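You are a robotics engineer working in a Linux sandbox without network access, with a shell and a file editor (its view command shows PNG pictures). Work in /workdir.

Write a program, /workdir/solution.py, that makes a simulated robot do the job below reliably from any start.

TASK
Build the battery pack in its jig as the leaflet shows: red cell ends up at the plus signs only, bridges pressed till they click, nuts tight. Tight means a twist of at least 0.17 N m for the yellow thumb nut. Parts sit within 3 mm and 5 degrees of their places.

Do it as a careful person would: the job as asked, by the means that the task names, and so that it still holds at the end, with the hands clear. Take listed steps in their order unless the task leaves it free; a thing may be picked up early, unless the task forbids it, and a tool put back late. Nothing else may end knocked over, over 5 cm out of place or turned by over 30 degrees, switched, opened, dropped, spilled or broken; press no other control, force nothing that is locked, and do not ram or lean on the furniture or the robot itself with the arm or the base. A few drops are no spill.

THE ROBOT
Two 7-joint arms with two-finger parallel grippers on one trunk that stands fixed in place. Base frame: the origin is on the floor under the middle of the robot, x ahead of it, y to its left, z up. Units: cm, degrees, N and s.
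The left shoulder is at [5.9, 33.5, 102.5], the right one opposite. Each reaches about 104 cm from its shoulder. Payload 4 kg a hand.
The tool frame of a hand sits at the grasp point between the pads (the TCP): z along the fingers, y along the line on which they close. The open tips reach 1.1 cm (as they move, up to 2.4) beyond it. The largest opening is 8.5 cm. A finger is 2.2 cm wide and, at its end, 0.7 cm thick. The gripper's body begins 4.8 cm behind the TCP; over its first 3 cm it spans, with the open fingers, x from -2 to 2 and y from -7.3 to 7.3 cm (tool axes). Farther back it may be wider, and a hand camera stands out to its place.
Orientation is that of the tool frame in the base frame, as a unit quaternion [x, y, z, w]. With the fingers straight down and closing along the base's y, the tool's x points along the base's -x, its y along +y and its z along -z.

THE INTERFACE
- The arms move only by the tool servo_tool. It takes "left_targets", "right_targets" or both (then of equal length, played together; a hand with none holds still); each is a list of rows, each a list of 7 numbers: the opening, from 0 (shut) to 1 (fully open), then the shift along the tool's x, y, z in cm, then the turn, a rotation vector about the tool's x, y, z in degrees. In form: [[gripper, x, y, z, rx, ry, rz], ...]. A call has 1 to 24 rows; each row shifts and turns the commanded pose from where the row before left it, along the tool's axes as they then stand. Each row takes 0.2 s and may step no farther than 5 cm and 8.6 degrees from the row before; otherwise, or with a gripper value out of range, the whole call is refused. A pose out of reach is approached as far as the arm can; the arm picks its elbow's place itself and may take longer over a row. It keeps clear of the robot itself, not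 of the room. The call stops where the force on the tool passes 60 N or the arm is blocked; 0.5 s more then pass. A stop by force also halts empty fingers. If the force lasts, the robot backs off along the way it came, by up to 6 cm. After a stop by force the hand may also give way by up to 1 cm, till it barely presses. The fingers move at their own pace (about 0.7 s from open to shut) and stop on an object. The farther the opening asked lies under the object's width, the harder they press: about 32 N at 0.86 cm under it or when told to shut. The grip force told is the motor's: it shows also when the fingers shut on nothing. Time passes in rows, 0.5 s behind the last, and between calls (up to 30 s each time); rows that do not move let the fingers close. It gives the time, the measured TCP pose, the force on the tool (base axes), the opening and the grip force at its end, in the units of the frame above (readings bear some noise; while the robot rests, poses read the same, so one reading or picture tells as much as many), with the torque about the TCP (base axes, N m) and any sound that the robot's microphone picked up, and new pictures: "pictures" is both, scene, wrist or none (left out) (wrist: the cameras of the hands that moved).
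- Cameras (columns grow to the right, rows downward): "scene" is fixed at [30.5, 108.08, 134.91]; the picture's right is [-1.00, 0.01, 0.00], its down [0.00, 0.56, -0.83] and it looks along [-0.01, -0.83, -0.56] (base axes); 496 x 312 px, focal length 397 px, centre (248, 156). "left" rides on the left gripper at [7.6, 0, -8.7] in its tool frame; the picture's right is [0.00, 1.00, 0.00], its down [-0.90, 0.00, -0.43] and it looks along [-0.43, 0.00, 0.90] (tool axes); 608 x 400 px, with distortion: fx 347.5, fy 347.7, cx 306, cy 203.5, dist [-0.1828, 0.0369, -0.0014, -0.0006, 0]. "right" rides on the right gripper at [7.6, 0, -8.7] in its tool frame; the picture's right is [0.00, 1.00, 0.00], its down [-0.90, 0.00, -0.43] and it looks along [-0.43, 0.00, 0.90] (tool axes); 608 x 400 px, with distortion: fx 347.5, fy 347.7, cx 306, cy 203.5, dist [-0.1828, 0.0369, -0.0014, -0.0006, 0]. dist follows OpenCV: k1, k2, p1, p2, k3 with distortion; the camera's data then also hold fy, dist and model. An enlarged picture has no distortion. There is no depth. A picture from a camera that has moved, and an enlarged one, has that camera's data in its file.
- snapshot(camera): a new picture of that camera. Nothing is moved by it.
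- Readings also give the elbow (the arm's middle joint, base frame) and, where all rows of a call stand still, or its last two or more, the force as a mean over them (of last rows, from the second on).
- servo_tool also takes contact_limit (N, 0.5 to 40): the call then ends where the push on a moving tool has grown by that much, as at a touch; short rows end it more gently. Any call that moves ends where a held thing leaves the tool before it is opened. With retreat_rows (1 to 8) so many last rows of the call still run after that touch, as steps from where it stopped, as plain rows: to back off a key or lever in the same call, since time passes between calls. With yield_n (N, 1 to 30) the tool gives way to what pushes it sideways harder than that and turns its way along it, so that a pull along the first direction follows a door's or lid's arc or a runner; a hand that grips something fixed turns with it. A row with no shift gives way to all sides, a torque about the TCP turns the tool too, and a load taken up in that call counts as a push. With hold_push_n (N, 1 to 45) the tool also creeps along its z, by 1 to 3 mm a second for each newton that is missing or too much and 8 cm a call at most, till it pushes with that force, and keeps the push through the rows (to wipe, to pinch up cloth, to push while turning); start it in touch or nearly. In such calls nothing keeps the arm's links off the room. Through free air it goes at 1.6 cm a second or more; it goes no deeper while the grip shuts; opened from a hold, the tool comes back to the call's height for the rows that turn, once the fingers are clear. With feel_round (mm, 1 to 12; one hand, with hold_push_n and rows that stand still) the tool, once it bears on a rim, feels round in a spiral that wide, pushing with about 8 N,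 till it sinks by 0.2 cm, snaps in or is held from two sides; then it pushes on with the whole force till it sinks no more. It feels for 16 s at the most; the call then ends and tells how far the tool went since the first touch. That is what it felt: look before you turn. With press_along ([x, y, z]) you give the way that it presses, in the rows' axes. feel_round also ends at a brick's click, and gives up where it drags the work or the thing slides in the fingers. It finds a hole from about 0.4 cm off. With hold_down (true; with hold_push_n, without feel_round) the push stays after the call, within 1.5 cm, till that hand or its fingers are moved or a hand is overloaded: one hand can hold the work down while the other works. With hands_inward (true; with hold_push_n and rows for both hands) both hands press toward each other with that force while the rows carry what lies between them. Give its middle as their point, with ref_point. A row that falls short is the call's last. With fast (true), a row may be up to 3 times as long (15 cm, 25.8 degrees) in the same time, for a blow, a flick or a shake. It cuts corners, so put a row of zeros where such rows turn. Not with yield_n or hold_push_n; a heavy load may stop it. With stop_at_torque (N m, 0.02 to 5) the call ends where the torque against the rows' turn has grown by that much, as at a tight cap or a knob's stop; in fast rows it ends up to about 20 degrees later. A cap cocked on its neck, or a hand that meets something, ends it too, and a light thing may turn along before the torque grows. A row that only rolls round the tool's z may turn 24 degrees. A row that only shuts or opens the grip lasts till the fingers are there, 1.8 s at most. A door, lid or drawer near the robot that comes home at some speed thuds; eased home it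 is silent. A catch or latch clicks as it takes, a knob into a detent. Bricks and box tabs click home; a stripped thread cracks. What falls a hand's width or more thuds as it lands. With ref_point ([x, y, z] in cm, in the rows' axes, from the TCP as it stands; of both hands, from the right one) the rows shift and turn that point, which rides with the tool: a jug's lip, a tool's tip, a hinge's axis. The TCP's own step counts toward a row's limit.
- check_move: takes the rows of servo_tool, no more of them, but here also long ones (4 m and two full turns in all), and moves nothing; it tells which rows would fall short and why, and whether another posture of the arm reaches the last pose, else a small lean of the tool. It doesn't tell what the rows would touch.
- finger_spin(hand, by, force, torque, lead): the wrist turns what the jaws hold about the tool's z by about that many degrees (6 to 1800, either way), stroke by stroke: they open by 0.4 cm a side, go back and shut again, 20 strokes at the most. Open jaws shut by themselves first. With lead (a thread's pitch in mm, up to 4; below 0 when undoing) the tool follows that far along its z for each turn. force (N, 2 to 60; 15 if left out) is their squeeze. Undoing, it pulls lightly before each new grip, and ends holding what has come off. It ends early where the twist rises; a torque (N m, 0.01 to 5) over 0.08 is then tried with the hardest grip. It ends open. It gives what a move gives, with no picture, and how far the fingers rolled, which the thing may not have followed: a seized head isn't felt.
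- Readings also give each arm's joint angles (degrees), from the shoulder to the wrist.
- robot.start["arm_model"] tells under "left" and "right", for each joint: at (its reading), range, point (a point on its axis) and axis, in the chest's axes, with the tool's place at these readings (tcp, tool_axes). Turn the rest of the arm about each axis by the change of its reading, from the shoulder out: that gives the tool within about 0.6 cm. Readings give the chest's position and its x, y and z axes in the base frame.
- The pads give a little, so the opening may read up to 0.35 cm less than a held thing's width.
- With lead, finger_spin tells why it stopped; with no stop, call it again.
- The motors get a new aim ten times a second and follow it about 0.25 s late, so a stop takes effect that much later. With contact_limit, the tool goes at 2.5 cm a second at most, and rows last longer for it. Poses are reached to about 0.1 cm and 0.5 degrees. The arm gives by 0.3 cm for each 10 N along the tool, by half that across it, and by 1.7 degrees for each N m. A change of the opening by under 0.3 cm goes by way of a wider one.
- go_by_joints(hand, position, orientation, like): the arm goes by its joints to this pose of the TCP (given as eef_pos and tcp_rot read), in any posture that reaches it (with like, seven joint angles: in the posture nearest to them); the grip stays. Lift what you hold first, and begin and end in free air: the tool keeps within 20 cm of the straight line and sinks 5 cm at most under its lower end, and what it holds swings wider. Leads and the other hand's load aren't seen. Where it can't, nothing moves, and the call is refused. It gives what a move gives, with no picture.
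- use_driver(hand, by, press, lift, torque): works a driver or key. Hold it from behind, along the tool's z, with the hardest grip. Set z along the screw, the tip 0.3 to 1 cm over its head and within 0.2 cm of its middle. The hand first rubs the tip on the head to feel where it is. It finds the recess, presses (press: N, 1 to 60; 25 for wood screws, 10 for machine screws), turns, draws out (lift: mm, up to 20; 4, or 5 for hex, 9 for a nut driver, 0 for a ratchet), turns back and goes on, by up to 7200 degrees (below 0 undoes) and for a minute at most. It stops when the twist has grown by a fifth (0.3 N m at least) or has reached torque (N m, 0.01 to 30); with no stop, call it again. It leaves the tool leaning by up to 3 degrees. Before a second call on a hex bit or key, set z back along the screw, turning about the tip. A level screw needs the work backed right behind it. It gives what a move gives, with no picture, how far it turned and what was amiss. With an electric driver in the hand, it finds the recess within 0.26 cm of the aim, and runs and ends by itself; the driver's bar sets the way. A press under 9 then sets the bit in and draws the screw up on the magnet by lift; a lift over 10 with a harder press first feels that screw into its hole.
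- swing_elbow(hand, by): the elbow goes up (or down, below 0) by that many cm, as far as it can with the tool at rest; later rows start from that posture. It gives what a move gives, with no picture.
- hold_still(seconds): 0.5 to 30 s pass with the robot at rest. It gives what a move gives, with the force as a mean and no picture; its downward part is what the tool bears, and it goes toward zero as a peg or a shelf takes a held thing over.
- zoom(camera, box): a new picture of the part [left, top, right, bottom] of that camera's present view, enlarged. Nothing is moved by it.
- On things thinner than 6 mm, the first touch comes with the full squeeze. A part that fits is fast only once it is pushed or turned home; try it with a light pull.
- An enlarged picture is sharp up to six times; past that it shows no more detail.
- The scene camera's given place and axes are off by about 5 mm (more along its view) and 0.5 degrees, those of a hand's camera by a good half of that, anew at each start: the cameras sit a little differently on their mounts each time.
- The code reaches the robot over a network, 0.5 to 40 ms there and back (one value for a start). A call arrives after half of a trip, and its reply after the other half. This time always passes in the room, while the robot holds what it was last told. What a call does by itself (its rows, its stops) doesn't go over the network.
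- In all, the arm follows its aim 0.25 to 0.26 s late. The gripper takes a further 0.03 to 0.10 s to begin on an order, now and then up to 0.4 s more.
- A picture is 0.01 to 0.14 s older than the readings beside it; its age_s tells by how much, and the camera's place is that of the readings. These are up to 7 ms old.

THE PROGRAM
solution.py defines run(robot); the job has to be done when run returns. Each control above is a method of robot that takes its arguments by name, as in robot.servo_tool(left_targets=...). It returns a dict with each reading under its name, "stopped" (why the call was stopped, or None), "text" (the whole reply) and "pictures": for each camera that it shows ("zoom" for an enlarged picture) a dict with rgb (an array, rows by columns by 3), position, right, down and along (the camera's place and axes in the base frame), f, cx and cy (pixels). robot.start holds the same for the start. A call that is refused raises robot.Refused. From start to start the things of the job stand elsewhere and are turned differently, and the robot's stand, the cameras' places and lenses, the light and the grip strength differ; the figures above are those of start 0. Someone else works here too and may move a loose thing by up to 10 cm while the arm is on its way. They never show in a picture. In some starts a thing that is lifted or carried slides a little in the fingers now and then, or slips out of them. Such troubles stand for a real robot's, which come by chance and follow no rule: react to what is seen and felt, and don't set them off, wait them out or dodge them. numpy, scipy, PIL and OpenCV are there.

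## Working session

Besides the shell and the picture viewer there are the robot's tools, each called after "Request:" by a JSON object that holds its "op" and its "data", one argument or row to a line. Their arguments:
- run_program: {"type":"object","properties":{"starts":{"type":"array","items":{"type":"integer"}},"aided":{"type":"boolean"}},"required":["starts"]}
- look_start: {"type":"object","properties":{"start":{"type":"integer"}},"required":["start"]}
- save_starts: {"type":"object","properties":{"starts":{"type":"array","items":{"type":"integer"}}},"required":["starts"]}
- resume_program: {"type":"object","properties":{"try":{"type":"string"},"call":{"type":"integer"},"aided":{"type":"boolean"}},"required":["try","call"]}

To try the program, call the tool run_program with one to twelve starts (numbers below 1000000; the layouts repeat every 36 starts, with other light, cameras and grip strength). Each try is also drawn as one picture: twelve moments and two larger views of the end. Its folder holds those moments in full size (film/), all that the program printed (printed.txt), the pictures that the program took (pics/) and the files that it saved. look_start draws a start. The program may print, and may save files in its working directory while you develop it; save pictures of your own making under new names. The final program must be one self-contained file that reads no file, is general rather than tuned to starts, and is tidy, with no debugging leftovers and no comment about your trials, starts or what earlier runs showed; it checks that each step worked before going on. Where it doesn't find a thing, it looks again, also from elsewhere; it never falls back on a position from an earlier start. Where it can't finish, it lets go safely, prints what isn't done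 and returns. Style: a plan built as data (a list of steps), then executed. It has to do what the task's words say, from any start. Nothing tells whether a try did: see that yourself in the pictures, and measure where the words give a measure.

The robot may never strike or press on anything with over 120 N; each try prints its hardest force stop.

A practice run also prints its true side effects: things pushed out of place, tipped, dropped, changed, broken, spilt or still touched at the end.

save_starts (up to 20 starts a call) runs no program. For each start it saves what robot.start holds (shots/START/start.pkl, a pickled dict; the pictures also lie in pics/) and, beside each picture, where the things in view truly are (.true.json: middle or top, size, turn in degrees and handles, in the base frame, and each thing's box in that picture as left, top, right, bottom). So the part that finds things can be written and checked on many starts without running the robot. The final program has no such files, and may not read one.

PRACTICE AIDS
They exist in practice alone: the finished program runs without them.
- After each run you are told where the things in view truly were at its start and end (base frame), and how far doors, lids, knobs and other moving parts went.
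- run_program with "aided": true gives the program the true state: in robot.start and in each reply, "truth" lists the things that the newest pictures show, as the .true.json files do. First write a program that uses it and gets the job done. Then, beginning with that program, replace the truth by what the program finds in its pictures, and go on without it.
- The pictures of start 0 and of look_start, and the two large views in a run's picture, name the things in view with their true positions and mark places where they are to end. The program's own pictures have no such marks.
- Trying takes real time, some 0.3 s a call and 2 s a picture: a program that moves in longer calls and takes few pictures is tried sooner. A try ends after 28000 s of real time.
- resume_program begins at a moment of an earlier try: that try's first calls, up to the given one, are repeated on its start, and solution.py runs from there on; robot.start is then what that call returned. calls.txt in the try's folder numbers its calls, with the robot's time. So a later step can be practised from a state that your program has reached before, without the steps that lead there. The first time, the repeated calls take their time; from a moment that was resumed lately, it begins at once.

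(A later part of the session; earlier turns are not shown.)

```bash
cd /workdir; ls; wc -l src/*.py; cat build.sh
```

```text
build.sh
dev
layouts.png
m.png
m2.png
pics
reach.py
runs
sheet.py
sheet_left.png
sheet_scene.png
shots
solution.py
src
start0
summ.py
summ2.py
t.py
   11 src/00_head.py
  101 src/10_math.py
   76 src/15_parts.py
  114 src/20_view.py
  176 src/30_arm.py
   58 src/32_hand.py
   96 src/40_fit.py
  124 src/41_spot.py
   66 src/42_base.py
  141 src/50_bench.py
  163 src/60_choose.py
  151 src/70_looking.py
  132 src/80_building.py
   27 src/90_plan.py
 1436 total
#!/bin/bash
cd /workdir; python3 - <<'P'
import glob
parts=[open(f).read().strip('\n') for f in sorted(glob.glob('src/*.py'))]
open('dev/sol.py','w').write('\n\n\n'.join(parts)+'\n')
P
```

```bash
cd /workdir; cat src/00_head.py src/10_math.py src/15_parts.py src/20_view.py
```

```text
"""Builds the six-cell battery pack in its jig. Units: cm, degrees, N, s."""

import itertools
import math
from dataclasses import dataclass, replace
from functools import cached_property

import cv2
import numpy as np
from scipy.optimize import least_squares
from scipy.spatial.transform import Rotation

# ---------------------------------------------------------------- poses

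UP = np.array([0.0, 0.0, 1.0])
FINGERS_DOWN = np.diag([-1.0, 1.0, -1.0])


class Trouble(Exception):
    """A step did not go as planned; it may be tried again."""


class Dropped(Trouble):
    """A part has left the fingers."""


def unit(v):
    v = np.asarray(v, float)
    return v / np.maximum(np.linalg.norm(v, axis=-1, keepdims=True), 1e-9)


def rot(vector):
    """The matrix of a rotation vector in degrees."""
    return cv2.Rodrigues(np.radians(np.asarray(vector, float)))[0]


def rotvec(matrix):
    return Rotation.from_matrix(matrix).as_rotvec(degrees=True)


def pose(place=(0, 0, 0), turn=np.eye(3)):
    T = np.eye(4)
    T[:3, :3], T[:3, 3] = turn, place
    return T


def flat(x, y, z, yaw=0.0):
    return pose((x, y, z), rot(UP * yaw))


def shifted(T, by):
    return pose(T[:3, 3] + by, T[:3, :3])


def inverse(T):
    return pose(-T[:3, :3].T @ T[:3, 3], T[:3, :3].T)


def apply(T, points):
    return np.asarray(points, float) @ T[:3, :3].T + T[:3, 3]


def turned(T, vector, about):
    """T turned by a rotation vector about a point, both in the base frame."""
    R = rot(vector)
    return pose(about + R @ (T[:3, 3] - about), R @ T[:3, :3])


def heading(v):
    return math.degrees(math.atan2(v[1], v[0]))


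def bearing(degrees):
    return np.array([math.cos(math.radians(degrees)), math.sin(math.radians(degrees)), 0.0])


def wrap(angle, period=360.0):
    return (angle + period / 2) % period - period / 2


def angle_between(a, b):
    return math.degrees(math.acos(np.clip(unit(a) @ unit(b), -1, 1)))


def turn_between(A, B):
    return math.degrees(math.acos(np.clip((np.sum(A[:3, :3] * B[:3, :3]) - 1) / 2, -1, 1)))


def line(A, B, step, turn=4.0):
    """Poses from A to B, without A, at most a step and a turn apart."""
    shift, vector = B[:3, 3] - A[:3, 3], rotvec(B[:3, :3] @ A[:3, :3].T)
    count = max(math.ceil(np.linalg.norm(shift) / step), math.ceil(np.linalg.norm(vector) / turn), 1)
    return [pose(A[:3, 3] + shift * s, rot(vector * s) @ A[:3, :3]) for s in np.arange(1, count + 1) / count]


def swing(a, b):
    """The shortest rotation vector that takes direction a to direction b."""
    return unit(np.cross(a, b)) * angle_between(a, b)


def gap_xy(a, b):
    return float(np.hypot(a[0] - b[0], a[1] - b[1]))


def upright(T):
    """Whether its z points up or down rather than sideways."""
    return abs(T[2, 2]) > 0.7


def tool_turn(yaw, pitch=0.0):
    """Fingers down, the camera opposite to yaw; a pitch above 0 lifts the camera's side."""
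    return rot(UP * yaw) @ FINGERS_DOWN @ rot((0, pitch, 0))

# ---------------------------------------------------------------- the things, as measured

PITCH = 2.3
POCKETS = PITCH * (np.arange(6) - 2.5)
POSTS = np.array([-7.9, 7.9])
RACK_HOLES = 2.8 * (np.arange(6) - 2.5)
PLUS = np.arange(6) % 2 == 0
SIGN_Y, SIGN_Z = 1.55, 3.65
POST_TIP, SLEEVE_TOP, RACK_FLOOR = 10.9, 7.0, 0.4


def circle(radius, z, x=0.0, count=24):
    """Points on a level circle, each with its outward direction."""
    out = np.array([bearing(360 * (i + 0.5) / count) for i in range(count)])
    return np.hstack([out * radius + (x, 0, z), out])


def rectangle(length, width, z, step=0.4):
    """Points on a level rectangle, each with its outward direction."""
    def spread(size):
        count = max(round(size / step), 2)
        return (np.arange(count) + 0.5) * size / count - size / 2
    return np.array([(x, s * width / 2, z, 0, s, 0) for s in (-1, 1) for x in spread(length)]
                    + [(s * length / 2, y, z, s, 0, 0) for s in (-1, 1) for y in spread(width)])


def grid(*axes):
    return np.array(list(itertools.product(*map(np.atleast_1d, axes))), float)


@dataclass(eq=False)
class Shape:
    """A kind of thing. Its axes sit in its middle, z up as it stands; a cell's z points to its red end."""
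    name: str
    size: tuple
    colours: tuple
    count: int = 1
    round: bool = False
    body: tuple = None       # the heights between which its outline holds
    marks: tuple = ()        # holes and prints on its end faces
    grip_z: float = 0.0      # how far down the pads come

    def rim(self, z, step=0.4):
        length, width, _ = self.size
        return circle(width / 2, z, count=round(7 / step)) if self.round else rectangle(length, width, z, step)

    @cached_property
    def spins(self):
        """The turns about its z that leave it looking the same."""
        return [flat(0, 0, 0, yaw) for yaw in (range(0, 360, 15) if self.round else (0, 180))]

    @cached_property
    def surface(self):
        length, width, height = self.size
        step = 0.45 if length < 9 else 0.7
        top = grid(np.arange(step - length / 2, length / 2 - step / 2, step), (-width / 5, width / 5), height / 2)
        levels = np.linspace(-height / 2, height / 2, math.ceil(height / step) + 1)
        return np.vstack([top, *(self.rim(z, step)[:, :3] for z in levels)])


def holes(radius, z, places):
    return tuple(circle(radius, z, x) for x in places)


CELL = Shape("cell", (1.78, 1.78, 6.5), ("purple", "red"), 6, True, (-3.21, 3.15),
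             (circle(0.37, 3.25), circle(0.69, -3.25)), 1.2)
SPACER = Shape("spacer", (18.0, 4.0, 1.0), ("pale",), 1, False, (-0.5, 0.5),
               holes(0.96, 0.5, POCKETS) + holes(0.34, 0.5, POSTS), -0.25)
BRIDGE = Shape("bridge", (4.25, 1.94, 1.5), ("orange",), 3, False, (-0.34, 0.63),
               (rectangle(3.0, 0.56, 0.75, 0.3),), -0.1)
HOOD = Shape("hood", (17.94, 3.97, 1.8), ("teal",), 1, False, (-0.87, 0.9), holes(0.31, 0.9, POSTS), -0.45)
NUT = Shape("nut", (2.21, 2.21, 1.4), ("yellow",), 2, True, (-0.34, 0.7), (circle(0.3, 0.7),), -0.35)
RACK = Shape("rack", (17.4, 4.0, 2.0), ("pale",), 1, False, (-1.0, 1.0), holes(1.02, 1.0, RACK_HOLES))
BASE = Shape("base", (18.0, 4.0, SIGN_Z), ("dark",))
JIG = Shape("jig", (21.0, 6.6, 2.2), ("wood",))

# ---------------------------------------------------------------- pictures

PIXEL_MIDDLE = 0.5
MAT_RGB = np.array([0.80, 1.0, 0.88])
# hue from, hue to, least saturation, most saturation, least and most brightness against the mat's
COLOURS = {
    "mat": [(105, 170, 0.11, 0.36, 0.35, 2.0)],
    "wood": [(22, 44, 0.25, 0.56, 0.6, 9.0)],
    "purple": [(235, 300, 0.25, 1.0, 0.15, 9.0)],
    "red": [(325, 370, 0.28, 1.0, 0.25, 9.0)],
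    "orange": [(10, 27, 0.52, 1.0, 0.3, 9.0), (10, 32, 0.62, 1.0, 0.3, 9.0), (10, 24, 0.4, 1.0, 1.5, 9.0)],
    "yellow": [(35, 58, 0.55, 1.0, 0.3, 9.0), (41, 58, 0.35, 1.0, 1.5, 9.0)],
    "teal": [(170, 200, 0.33, 1.0, 0.2, 9.0), (174, 205, 0.15, 1.0, 0.9, 9.0)],
    "pale": [(0, 360, 0.0, 0.15, 1.0, 9.0)],
    "dark": [(0, 360, 0.0, 0.6, 0.0, 0.68)],
}


class View:
    """A picture with its camera, whose place is corrected by the mount's known error."""

    def __init__(self, picture, error=np.zeros(6), mat=None):
        self.rgb = picture["rgb"]
        self.size = self.rgb.shape[1], self.rgb.shape[0]
        u, _, vt = np.linalg.svd(np.array([picture["right"], picture["down"], picture["along"]], float).T)
        self.given = pose(picture["position"], u @ vt)
        self.focal = np.array([picture["f"], picture.get("fy", picture["f"])], float)
        self.centre = np.array([picture["cx"], picture["cy"]], float) - PIXEL_MIDDLE
        self.dist = np.array(picture.get("dist", np.zeros(5)), float)
        self.correct(error)
        self.hidden = np.zeros(self.rgb.shape[:2], bool)
        smooth = cv2.GaussianBlur(self.rgb.astype(np.float32) / 255, (0, 0), 0.7)
        self.mat = self.mat_colour(smooth, mat)
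        self.even = smooth * (MAT_RGB / self.mat).astype(np.float32)
        self.hsv = cv2.cvtColor(self.even, cv2.COLOR_RGB2HSV)
        self.masks = {}

    @staticmethod
    def mat_colour(smooth, usual):
        """The green mat's colour in this picture: the measure of its brightness and colour cast."""
        pixels = smooth[::4, ::4]
        hue, saturation, value = cv2.split(cv2.cvtColor(np.ascontiguousarray(pixels), cv2.COLOR_RGB2HSV))
        green = (hue > 65) & (hue < 162) & (saturation > 0.1) & (saturation < 0.36) & (value > 0.18)
        if green.mean() > 0.05:
            return np.median(pixels[green], axis=0)
        return np.array([0.34, 0.4, 0.33]) if usual is None else usual

    def correct(self, error):
        self.camera = self.given @ pose(error[:3], rot(error[3:]))
        self.eye = self.camera[:3, 3]

    def mask(self, colours):
        if colours not in self.masks:
            hue, saturation, value = cv2.split(self.hsv)
            found = np.zeros(hue.shape, bool)
            for first, last, grey, full, dim, bright in sum((COLOURS[name] for name in colours), []):
                found |= (((hue - first) % 360 <= last - first) & (saturation >= grey) & (saturation <= full)
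                          & (value >= dim) & (value <= bright))
            self.masks[colours] = found
        return self.masks[colours]

    def test(self, points, colours):
        """For each point: whether it is in sight, and whether one of the colours shows there."""
        pixels = self.project(points)
        index = np.clip(np.rint(pixels), 0, np.array(self.size) - 1).astype(int)
        seen = self.shows(pixels)
        return seen, seen & self.mask(colours)[index[..., 1], index[..., 0]]

    def project(self, points):
        """Pixels of points; those behind the camera or far to its side land outside the picture."""
        local = (np.asarray(points, float) - self.eye) @ self.camera[:3, :3]
        depth = np.maximum(local[..., 2], np.maximum(np.hypot(local[..., 0], local[..., 1]) / 2.0, 1e-3))
        x, y = local[..., 0] / depth, local[..., 1] / depth
        k1, k2, p1, p2, k3 = self.dist
        r2 = x * x + y * y
        bulge = 1 + r2 * (k1 + r2 * (k2 + r2 * k3))
        bent = np.stack([x * bulge + 2 * p1 * x * y + p2 * (r2 + 2 * x * x),
                         y * bulge + p1 * (r2 + 2 * y * y) + 2 * p2 * x * y], -1)
        return bent * self.focal + self.centre

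    def ground(self, pixels, z):
        """Where the rays of pixels meet the level z."""
        lens = np.array([[self.focal[0], 0, self.centre[0]], [0, self.focal[1], self.centre[1]], [0, 0, 1]])
        level = cv2.undistortPointsIter(np.array(pixels, float).reshape(-1, 1, 2), lens, self.dist, None, None,
                                        (cv2.TERM_CRITERIA_COUNT, 15, 0)).reshape(-1, 2)
        rays = np.column_stack([level, np.ones(len(level))]) @ self.camera[:3, :3].T
        return self.eye + rays * ((z - self.eye[2]) / np.minimum(rays[:, 2], -0.02))[:, None]

    def sample(self, image, pixels):
        grid = np.asarray(pixels, np.float32)
        rows = grid.reshape(-1, grid.shape[-2], 2)
        found = cv2.remap(image, rows, None, cv2.INTER_LINEAR, borderMode=cv2.BORDER_REPLICATE)
        return found.reshape(grid.shape[:-1] + image.shape[2:])

    def shows(self, pixels, border=2):
        pixels = np.asarray(pixels)
        inside = ((pixels >= border) & (pixels <= np.array(self.size) - 1 - border)).all(-1)
        index = np.clip(np.rint(pixels), 0, np.array(self.size) - 1).astype(int)
        return inside & ~self.hidden[index[..., 1], index[..., 0]]

    def cover(self, points, margin=0):
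        """The part of the picture that the hull of the points covers."""
        covered = np.zeros(self.hidden.shape, np.uint8)
        ahead = points[(points - self.eye) @ self.camera[:3, 2] > 0.5]
        if len(ahead) > 2:
            hull = cv2.convexHull(np.rint(self.project(ahead)).astype(np.int32))
            cv2.fillConvexPoly(covered, hull, 1)
            cv2.polylines(covered, [hull], True, 1, 2 * margin + 1)
        return covered > 0

    def scale(self, point):
        """Pixels to a centimetre at that point."""
        return self.focal[0] / np.linalg.norm(point - self.eye)
```

```bash
cd /workdir; cat src/30_arm.py src/32_hand.py
```

```text
# ---------------------------------------------------------------- the arms

MAX_GAP = 8.5
ROW_CM, ROW_DEG, ROLL_DEG, MAX_ROWS = 4.5, 8.3, 23.0, 24
CAMERA_AT = np.array([7.6, 0.0, -8.7])
CAMERA_LOOKS = unit([-0.43, 0.0, 0.90])


class Arm:
    """One arm: what it can reach, and its moves as rows for the servo."""

    def __init__(self, robot, side):
        self.robot, self.side = robot, side
        self.readings = dict(robot.start)
        model = robot.start["arm_model"][side]
        chest = pose(robot.start["chest position"], np.array(robot.start["chest axes"]).T)
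        joints = apply(chest, model["point"])
        self.shoulder = np.array([*joints[0, :2], joints[1, 2]])
        self.upper = np.linalg.norm(joints[3] - joints[1])
        self.fore = np.linalg.norm(joints[5] - joints[3])
        self.hand = np.linalg.norm(apply(chest, model["tcp"]) - joints[5])
        self.span = self.upper + self.fore - 0.6
        self.bend_limit = model["range"][5][1] - 4.0
        self.roll_sign = np.sign(np.dot(model["axis"][6], model["tool_axes"][2]))
        self.aim = self.tool
        self.opening = min(self.gap, MAX_GAP)
        self.camera_error = np.zeros(6)
        self.base = self.mat_colour = None
        self.load = None
        self.park = pose((28, math.copysign(56, self.shoulder[1]), 114), tool_turn(math.copysign(70, self.shoulder[1])))

    def read(self, name):
        return self.readings[f"{self.side}_{name}"]

    @property
    def tool(self):
        return pose(self.read("eef_pos"), Rotation.from_quat(self.read("tcp_rot")).as_matrix())

    @property
    def gap(self):
        return self.read("finger_gap")

    @property
    def force(self):
        return np.array(self.read("ft_force"))

    def wrist(self, T):
        return T[:3, 3] - self.hand * T[:3, 2]

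    def elbow(self, T):
        """The elbow's highest place for this pose of the tool."""
        line = self.wrist(T) - self.shoulder
        length = np.clip(np.linalg.norm(line), 12.0, self.upper + self.fore - 1e-3)
        along = (self.upper ** 2 - self.fore ** 2 + length ** 2) / (2 * length)
        line = unit(line)
        return self.shoulder + along * line + math.sqrt(self.upper ** 2 - along ** 2) * unit(UP - line[2] * line)

    def roll(self, T):
        """The last joint's angle about the tool's z: 0 with the camera away from the elbow."""
        forearm = T[:3, :3].T @ (self.wrist(T) - self.elbow(T))
        return -heading(forearm)

    def reaches(self, T, spare=0.0, roll_limit=152.0):
        wrist = self.wrist(T)
        if not 29.0 < np.linalg.norm(wrist - self.shoulder) <= self.span - spare + 1e-6:
            return False
        bend = angle_between(wrist - self.elbow(T), T[:3, 2])
        return 8.0 < bend < self.bend_limit and abs(self.roll(T)) < roll_limit

    def way_to(self, T, start=None):
        """A rough measure of the way between two poses: 1 for half a metre, or for a third of a turn."""
        start = self.aim if start is None else start
        return gap_xy(T[:3, 3], start[:3, 3]) / 50 + abs(self.roll(T) - self.roll(start)) / 120

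    def within_reach(self, T):
        """T, drawn level toward the shoulder as far as the arm's length asks for."""
        line = self.wrist(T) - self.shoulder
        excess = np.hypot(*line[:2]) - math.sqrt(max(self.span ** 2 - line[2] ** 2, 0.0))
        return shifted(T, -max(excess, 0.0) * unit(line * (1, 1, 0)))

    def split(self, T):
        """A pose as wrist place, lean and yaw, the yaw counted from the last joint's end stop."""
        lean = swing(-UP, T[:3, 2])
        yaw = heading((rot(-lean) @ T[:3, :3] @ FINGERS_DOWN)[:, 0])
        wrist = self.wrist(T)
        stop = heading(wrist - self.shoulder)
        if T is self.aim:
            expected = 180.0 - self.roll_sign * self.read("joint angles")[6]
        else:
            expected = 180.0 - self.roll(T)
        return np.array([*wrist, *lean, stop + expected + wrap(yaw - stop - expected)])

    def join(self, state):
        R = rot(state[3:6]) @ tool_turn(state[6])
        return pose(state[:3] + self.hand * R[:, 2], R)

    def route(self, corners):
        """Poses a row apart through the corners; the wrist goes straight and never winds up."""
        states = [self.split(T) for T in corners]
        legs = []
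        for a, b in zip(states, states[1:]):
            way = max(np.linalg.norm(self.join(b)[:3, 3] - self.join(a)[:3, 3]) / ROW_CM,
                      np.linalg.norm((b - a)[:3]) / (1.5 * ROW_CM))
            legs.append((a, b, way, np.linalg.norm((b - a)[3:]) / ROW_DEG))
        poses = []
        for a, b, way, turn in legs:
            rows = max(way, turn)
            if rows < 0.01:
                continue
            ease = min(0.5 / rows, 0.5) if way > 0.4 else 0.0
            shares = np.linspace(ease / 2, 1 - ease / 2, math.ceil(rows) + 1)
            poses += [self.join(a + s * (b - a)) for s in sorted({*shares, 1.0} - {0.0})]
        return poses

    def rows(self, poses, gap):
        rows, last = [], self.aim
        for T in poses:
            step = inverse(last) @ T
            turn = rotvec(step[:3, :3])
            rolls = np.abs(step[:3, 3]).max() < 1e-6 and np.abs(turn[:2]).max() < 1e-6
            count = max(1, math.ceil(np.linalg.norm(step[:3, 3]) / (ROW_CM + 0.4)),
                        math.ceil(np.linalg.norm(turn) / (ROLL_DEG if rolls else ROW_DEG + 0.25)))
            for i in range(count):
                shift = rot(-turn * i / count) @ step[:3, 3] / count
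                rows.append([round(float(v), 5) + 0.0 for v in (gap / MAX_GAP, *shift, *(turn / count))])
            last = T
        return rows

    def note(self, reply):
        self.readings.update(reply)
        return reply

    def follow(self, poses, gap=None, **options):
        """Go through the poses. Gives the last reply, with all that was heard in its text."""
        self.opening = self.opening if gap is None else gap
        rows, texts = self.rows(poses, self.opening), []
        for first in range(0, len(rows), MAX_ROWS):
            reply = self.note(self.robot.servo_tool(
                **{f"{self.side}_targets": rows[first:first + MAX_ROWS]}, **options))
            texts.append(reply["text"])
            if reply["stopped"]:
                break
        reply["text"] = "\n".join(texts)
        self.arrived = np.linalg.norm(poses[-1][:3, 3] - self.tool[:3, 3]) < 0.7 and turn_between(poses[-1], self.tool) < 2
        if "is now the measured one" in reply["text"] or not self.arrived and not reply["stopped"]:
            self.aim = self.tool
        elif reply["stopped"] or "hold_push_n" in options:
            nearest = min(poses, key=lambda T: np.linalg.norm(T[:3] - self.tool[:3]))
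            turn = nearest[:3, :3] if "stop_at_torque" not in options else self.tool[:3, :3]
            self.aim = pose(self.tool[:3, 3], turn)
        else:
            self.aim = poses[-1]
        if self.load and self.opening == 0 and ("left the tool" in reply["text"] or self.gap < 0.8):
            name, self.load = self.load.shape.name, None
            raise Dropped(f"the {name} slipped out of the {self.side} hand")
        return reply

    def go(self, *corners, gap=None):
        reply = self.follow(self.route([self.aim, *corners]) + [corners[-1]], gap)
        if reply["stopped"] or not self.arrived:
            raise Trouble(f"the {self.side} hand fell short: {reply['stopped'] or 'out of reach'}")

    def slide(self, T, step=1.5, **options):
        """Go straight to T, making up for the small miss with which the tool stands now."""
        miss = self.aim[:3, 3] - self.tool[:3, 3]
        goal = pose(T[:3, 3] + miss.clip(-0.25, 0.25) * (1, 1, 0), self.aim[:3, :3] @ self.tool[:3, :3].T @ T[:3, :3])
        return self.follow(line(self.aim, goal, step), **options)

    def grip(self, gap):
        return self.follow([self.aim], gap)

    def viewpoint(self, target, yaw, distance, pitch=0.0):
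        """The tool's pose from which the hand's camera has the target in its middle."""
        R = tool_turn(yaw, pitch)
        return pose(target - R @ (CAMERA_AT + distance * CAMERA_LOOKS), R)

# ---------------------------------------------------------------- the room that a hand takes

PAD_HALF, FOREARM_RADIUS, FAR = 1.1, 5.5, 3.0
# from and to along the tool's x, y and z: palm, body, sensor box, camera, wrist module, wrist
HAND_BODY = [(-2, 2, -3, 3, -9, -4.8), (-3.8, 3.8, -4, 4, -17, -9.3), (-5.3, -3.3, -1.9, 1.9, -12.4, -8.3),
             (3.8, 10.2, -1.7, 1.7, -12, -8.2), (3.8, 8.3, -4.6, 4.6, -17.5, -14.3), (-4.4, 4.4, -4.4, 4.4, -36, -17)]


def tip_reach(gap):
    """How far the finger tips stand beyond the TCP at this opening."""
    return math.sqrt(5.715 ** 2 - (gap / 2 - 0.55) ** 2) - 3.29


def finger_blocks(gap):
    h, tip = gap / 2, tip_reach(gap)
    links = [(PAD_HALF, h, h + 0.75, tip - 3.8, tip), (PAD_HALF, h, h + 1.35, tip - 3.8, tip - 0.8),
             (1.8, h - 0.1, h + 3.3, tip - 5.5, tip - 3.8),
             (2.0, 0.8, max(h + 3.2, h / 4 + 5.2), tip - 7.5, tip - 5.5), (2.0, 0.0, h / 4 + 6.3, -9.5, tip - 7.5)]
    return np.array([(-x, x, *sorted((s * near, s * far)), back, front)
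                     for x, near, far, back, front in links for s in (1, -1)]).reshape(-1, 3, 2)


def block_distances(T, blocks, points, level):
    """How far each block, given in the axes of T, is from the nearest point, and how far from the table."""
    middles, halves = blocks.mean(2), (blocks[..., 1] - blocks[..., 0]) / 2
    local = apply(inverse(T), points)
    local = local[((local > blocks[..., 0].min(0) - FAR) & (local < blocks[..., 1].max(0) + FAR)).all(1)]
    beyond = np.abs(local[:, None] - middles) - halves
    distances = np.linalg.norm(beyond.clip(0), axis=2) + beyond.max(2, initial=-math.inf).clip(None, 0)
    return distances.min(0, initial=FAR), apply(T, middles)[:, 2] - halves @ np.abs(T[2, :3]) - level


class Room:
    """The free room on the bench, for a hand and what it holds."""

    def __init__(self, bench, but=None):
        self.points, self.level = bench.obstacles(but), bench.level
        self.tall = self.points[self.points[:, 2] > self.level + POST_TIP + 1]

    def round_hand(self, T, gap):
        return block_distances(T, np.vstack([finger_blocks(gap), np.reshape(HAND_BODY, (-1, 3, 2))]),
                               self.points, self.level)

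    def round_part(self, shape, T, table=True):
        block = np.array(shape.size)[None, :, None] * (-0.5, 0.5)
        return float(np.min(block_distances(T, block, self.points, self.level)[:1 + table]))

    def round_forearm(self, arm, T):
        wrist = arm.wrist(T)
        line, points = arm.elbow(T) - wrist, self.tall - wrist
        along = np.clip(points @ line / (line @ line), 0, 1)
        return np.linalg.norm(points - along[:, None] * line, axis=1).min(initial=math.inf) - FOREARM_RADIUS

    def on_the_way(self, arm, T, gap):
        """The least room round the hand, the forearm and the load at this pose."""
        least = min(np.min(self.round_hand(T, gap)), self.round_forearm(arm, T))
        return min(least, self.round_part(arm.load.shape, T @ arm.load.pose)) if arm.load else least
```

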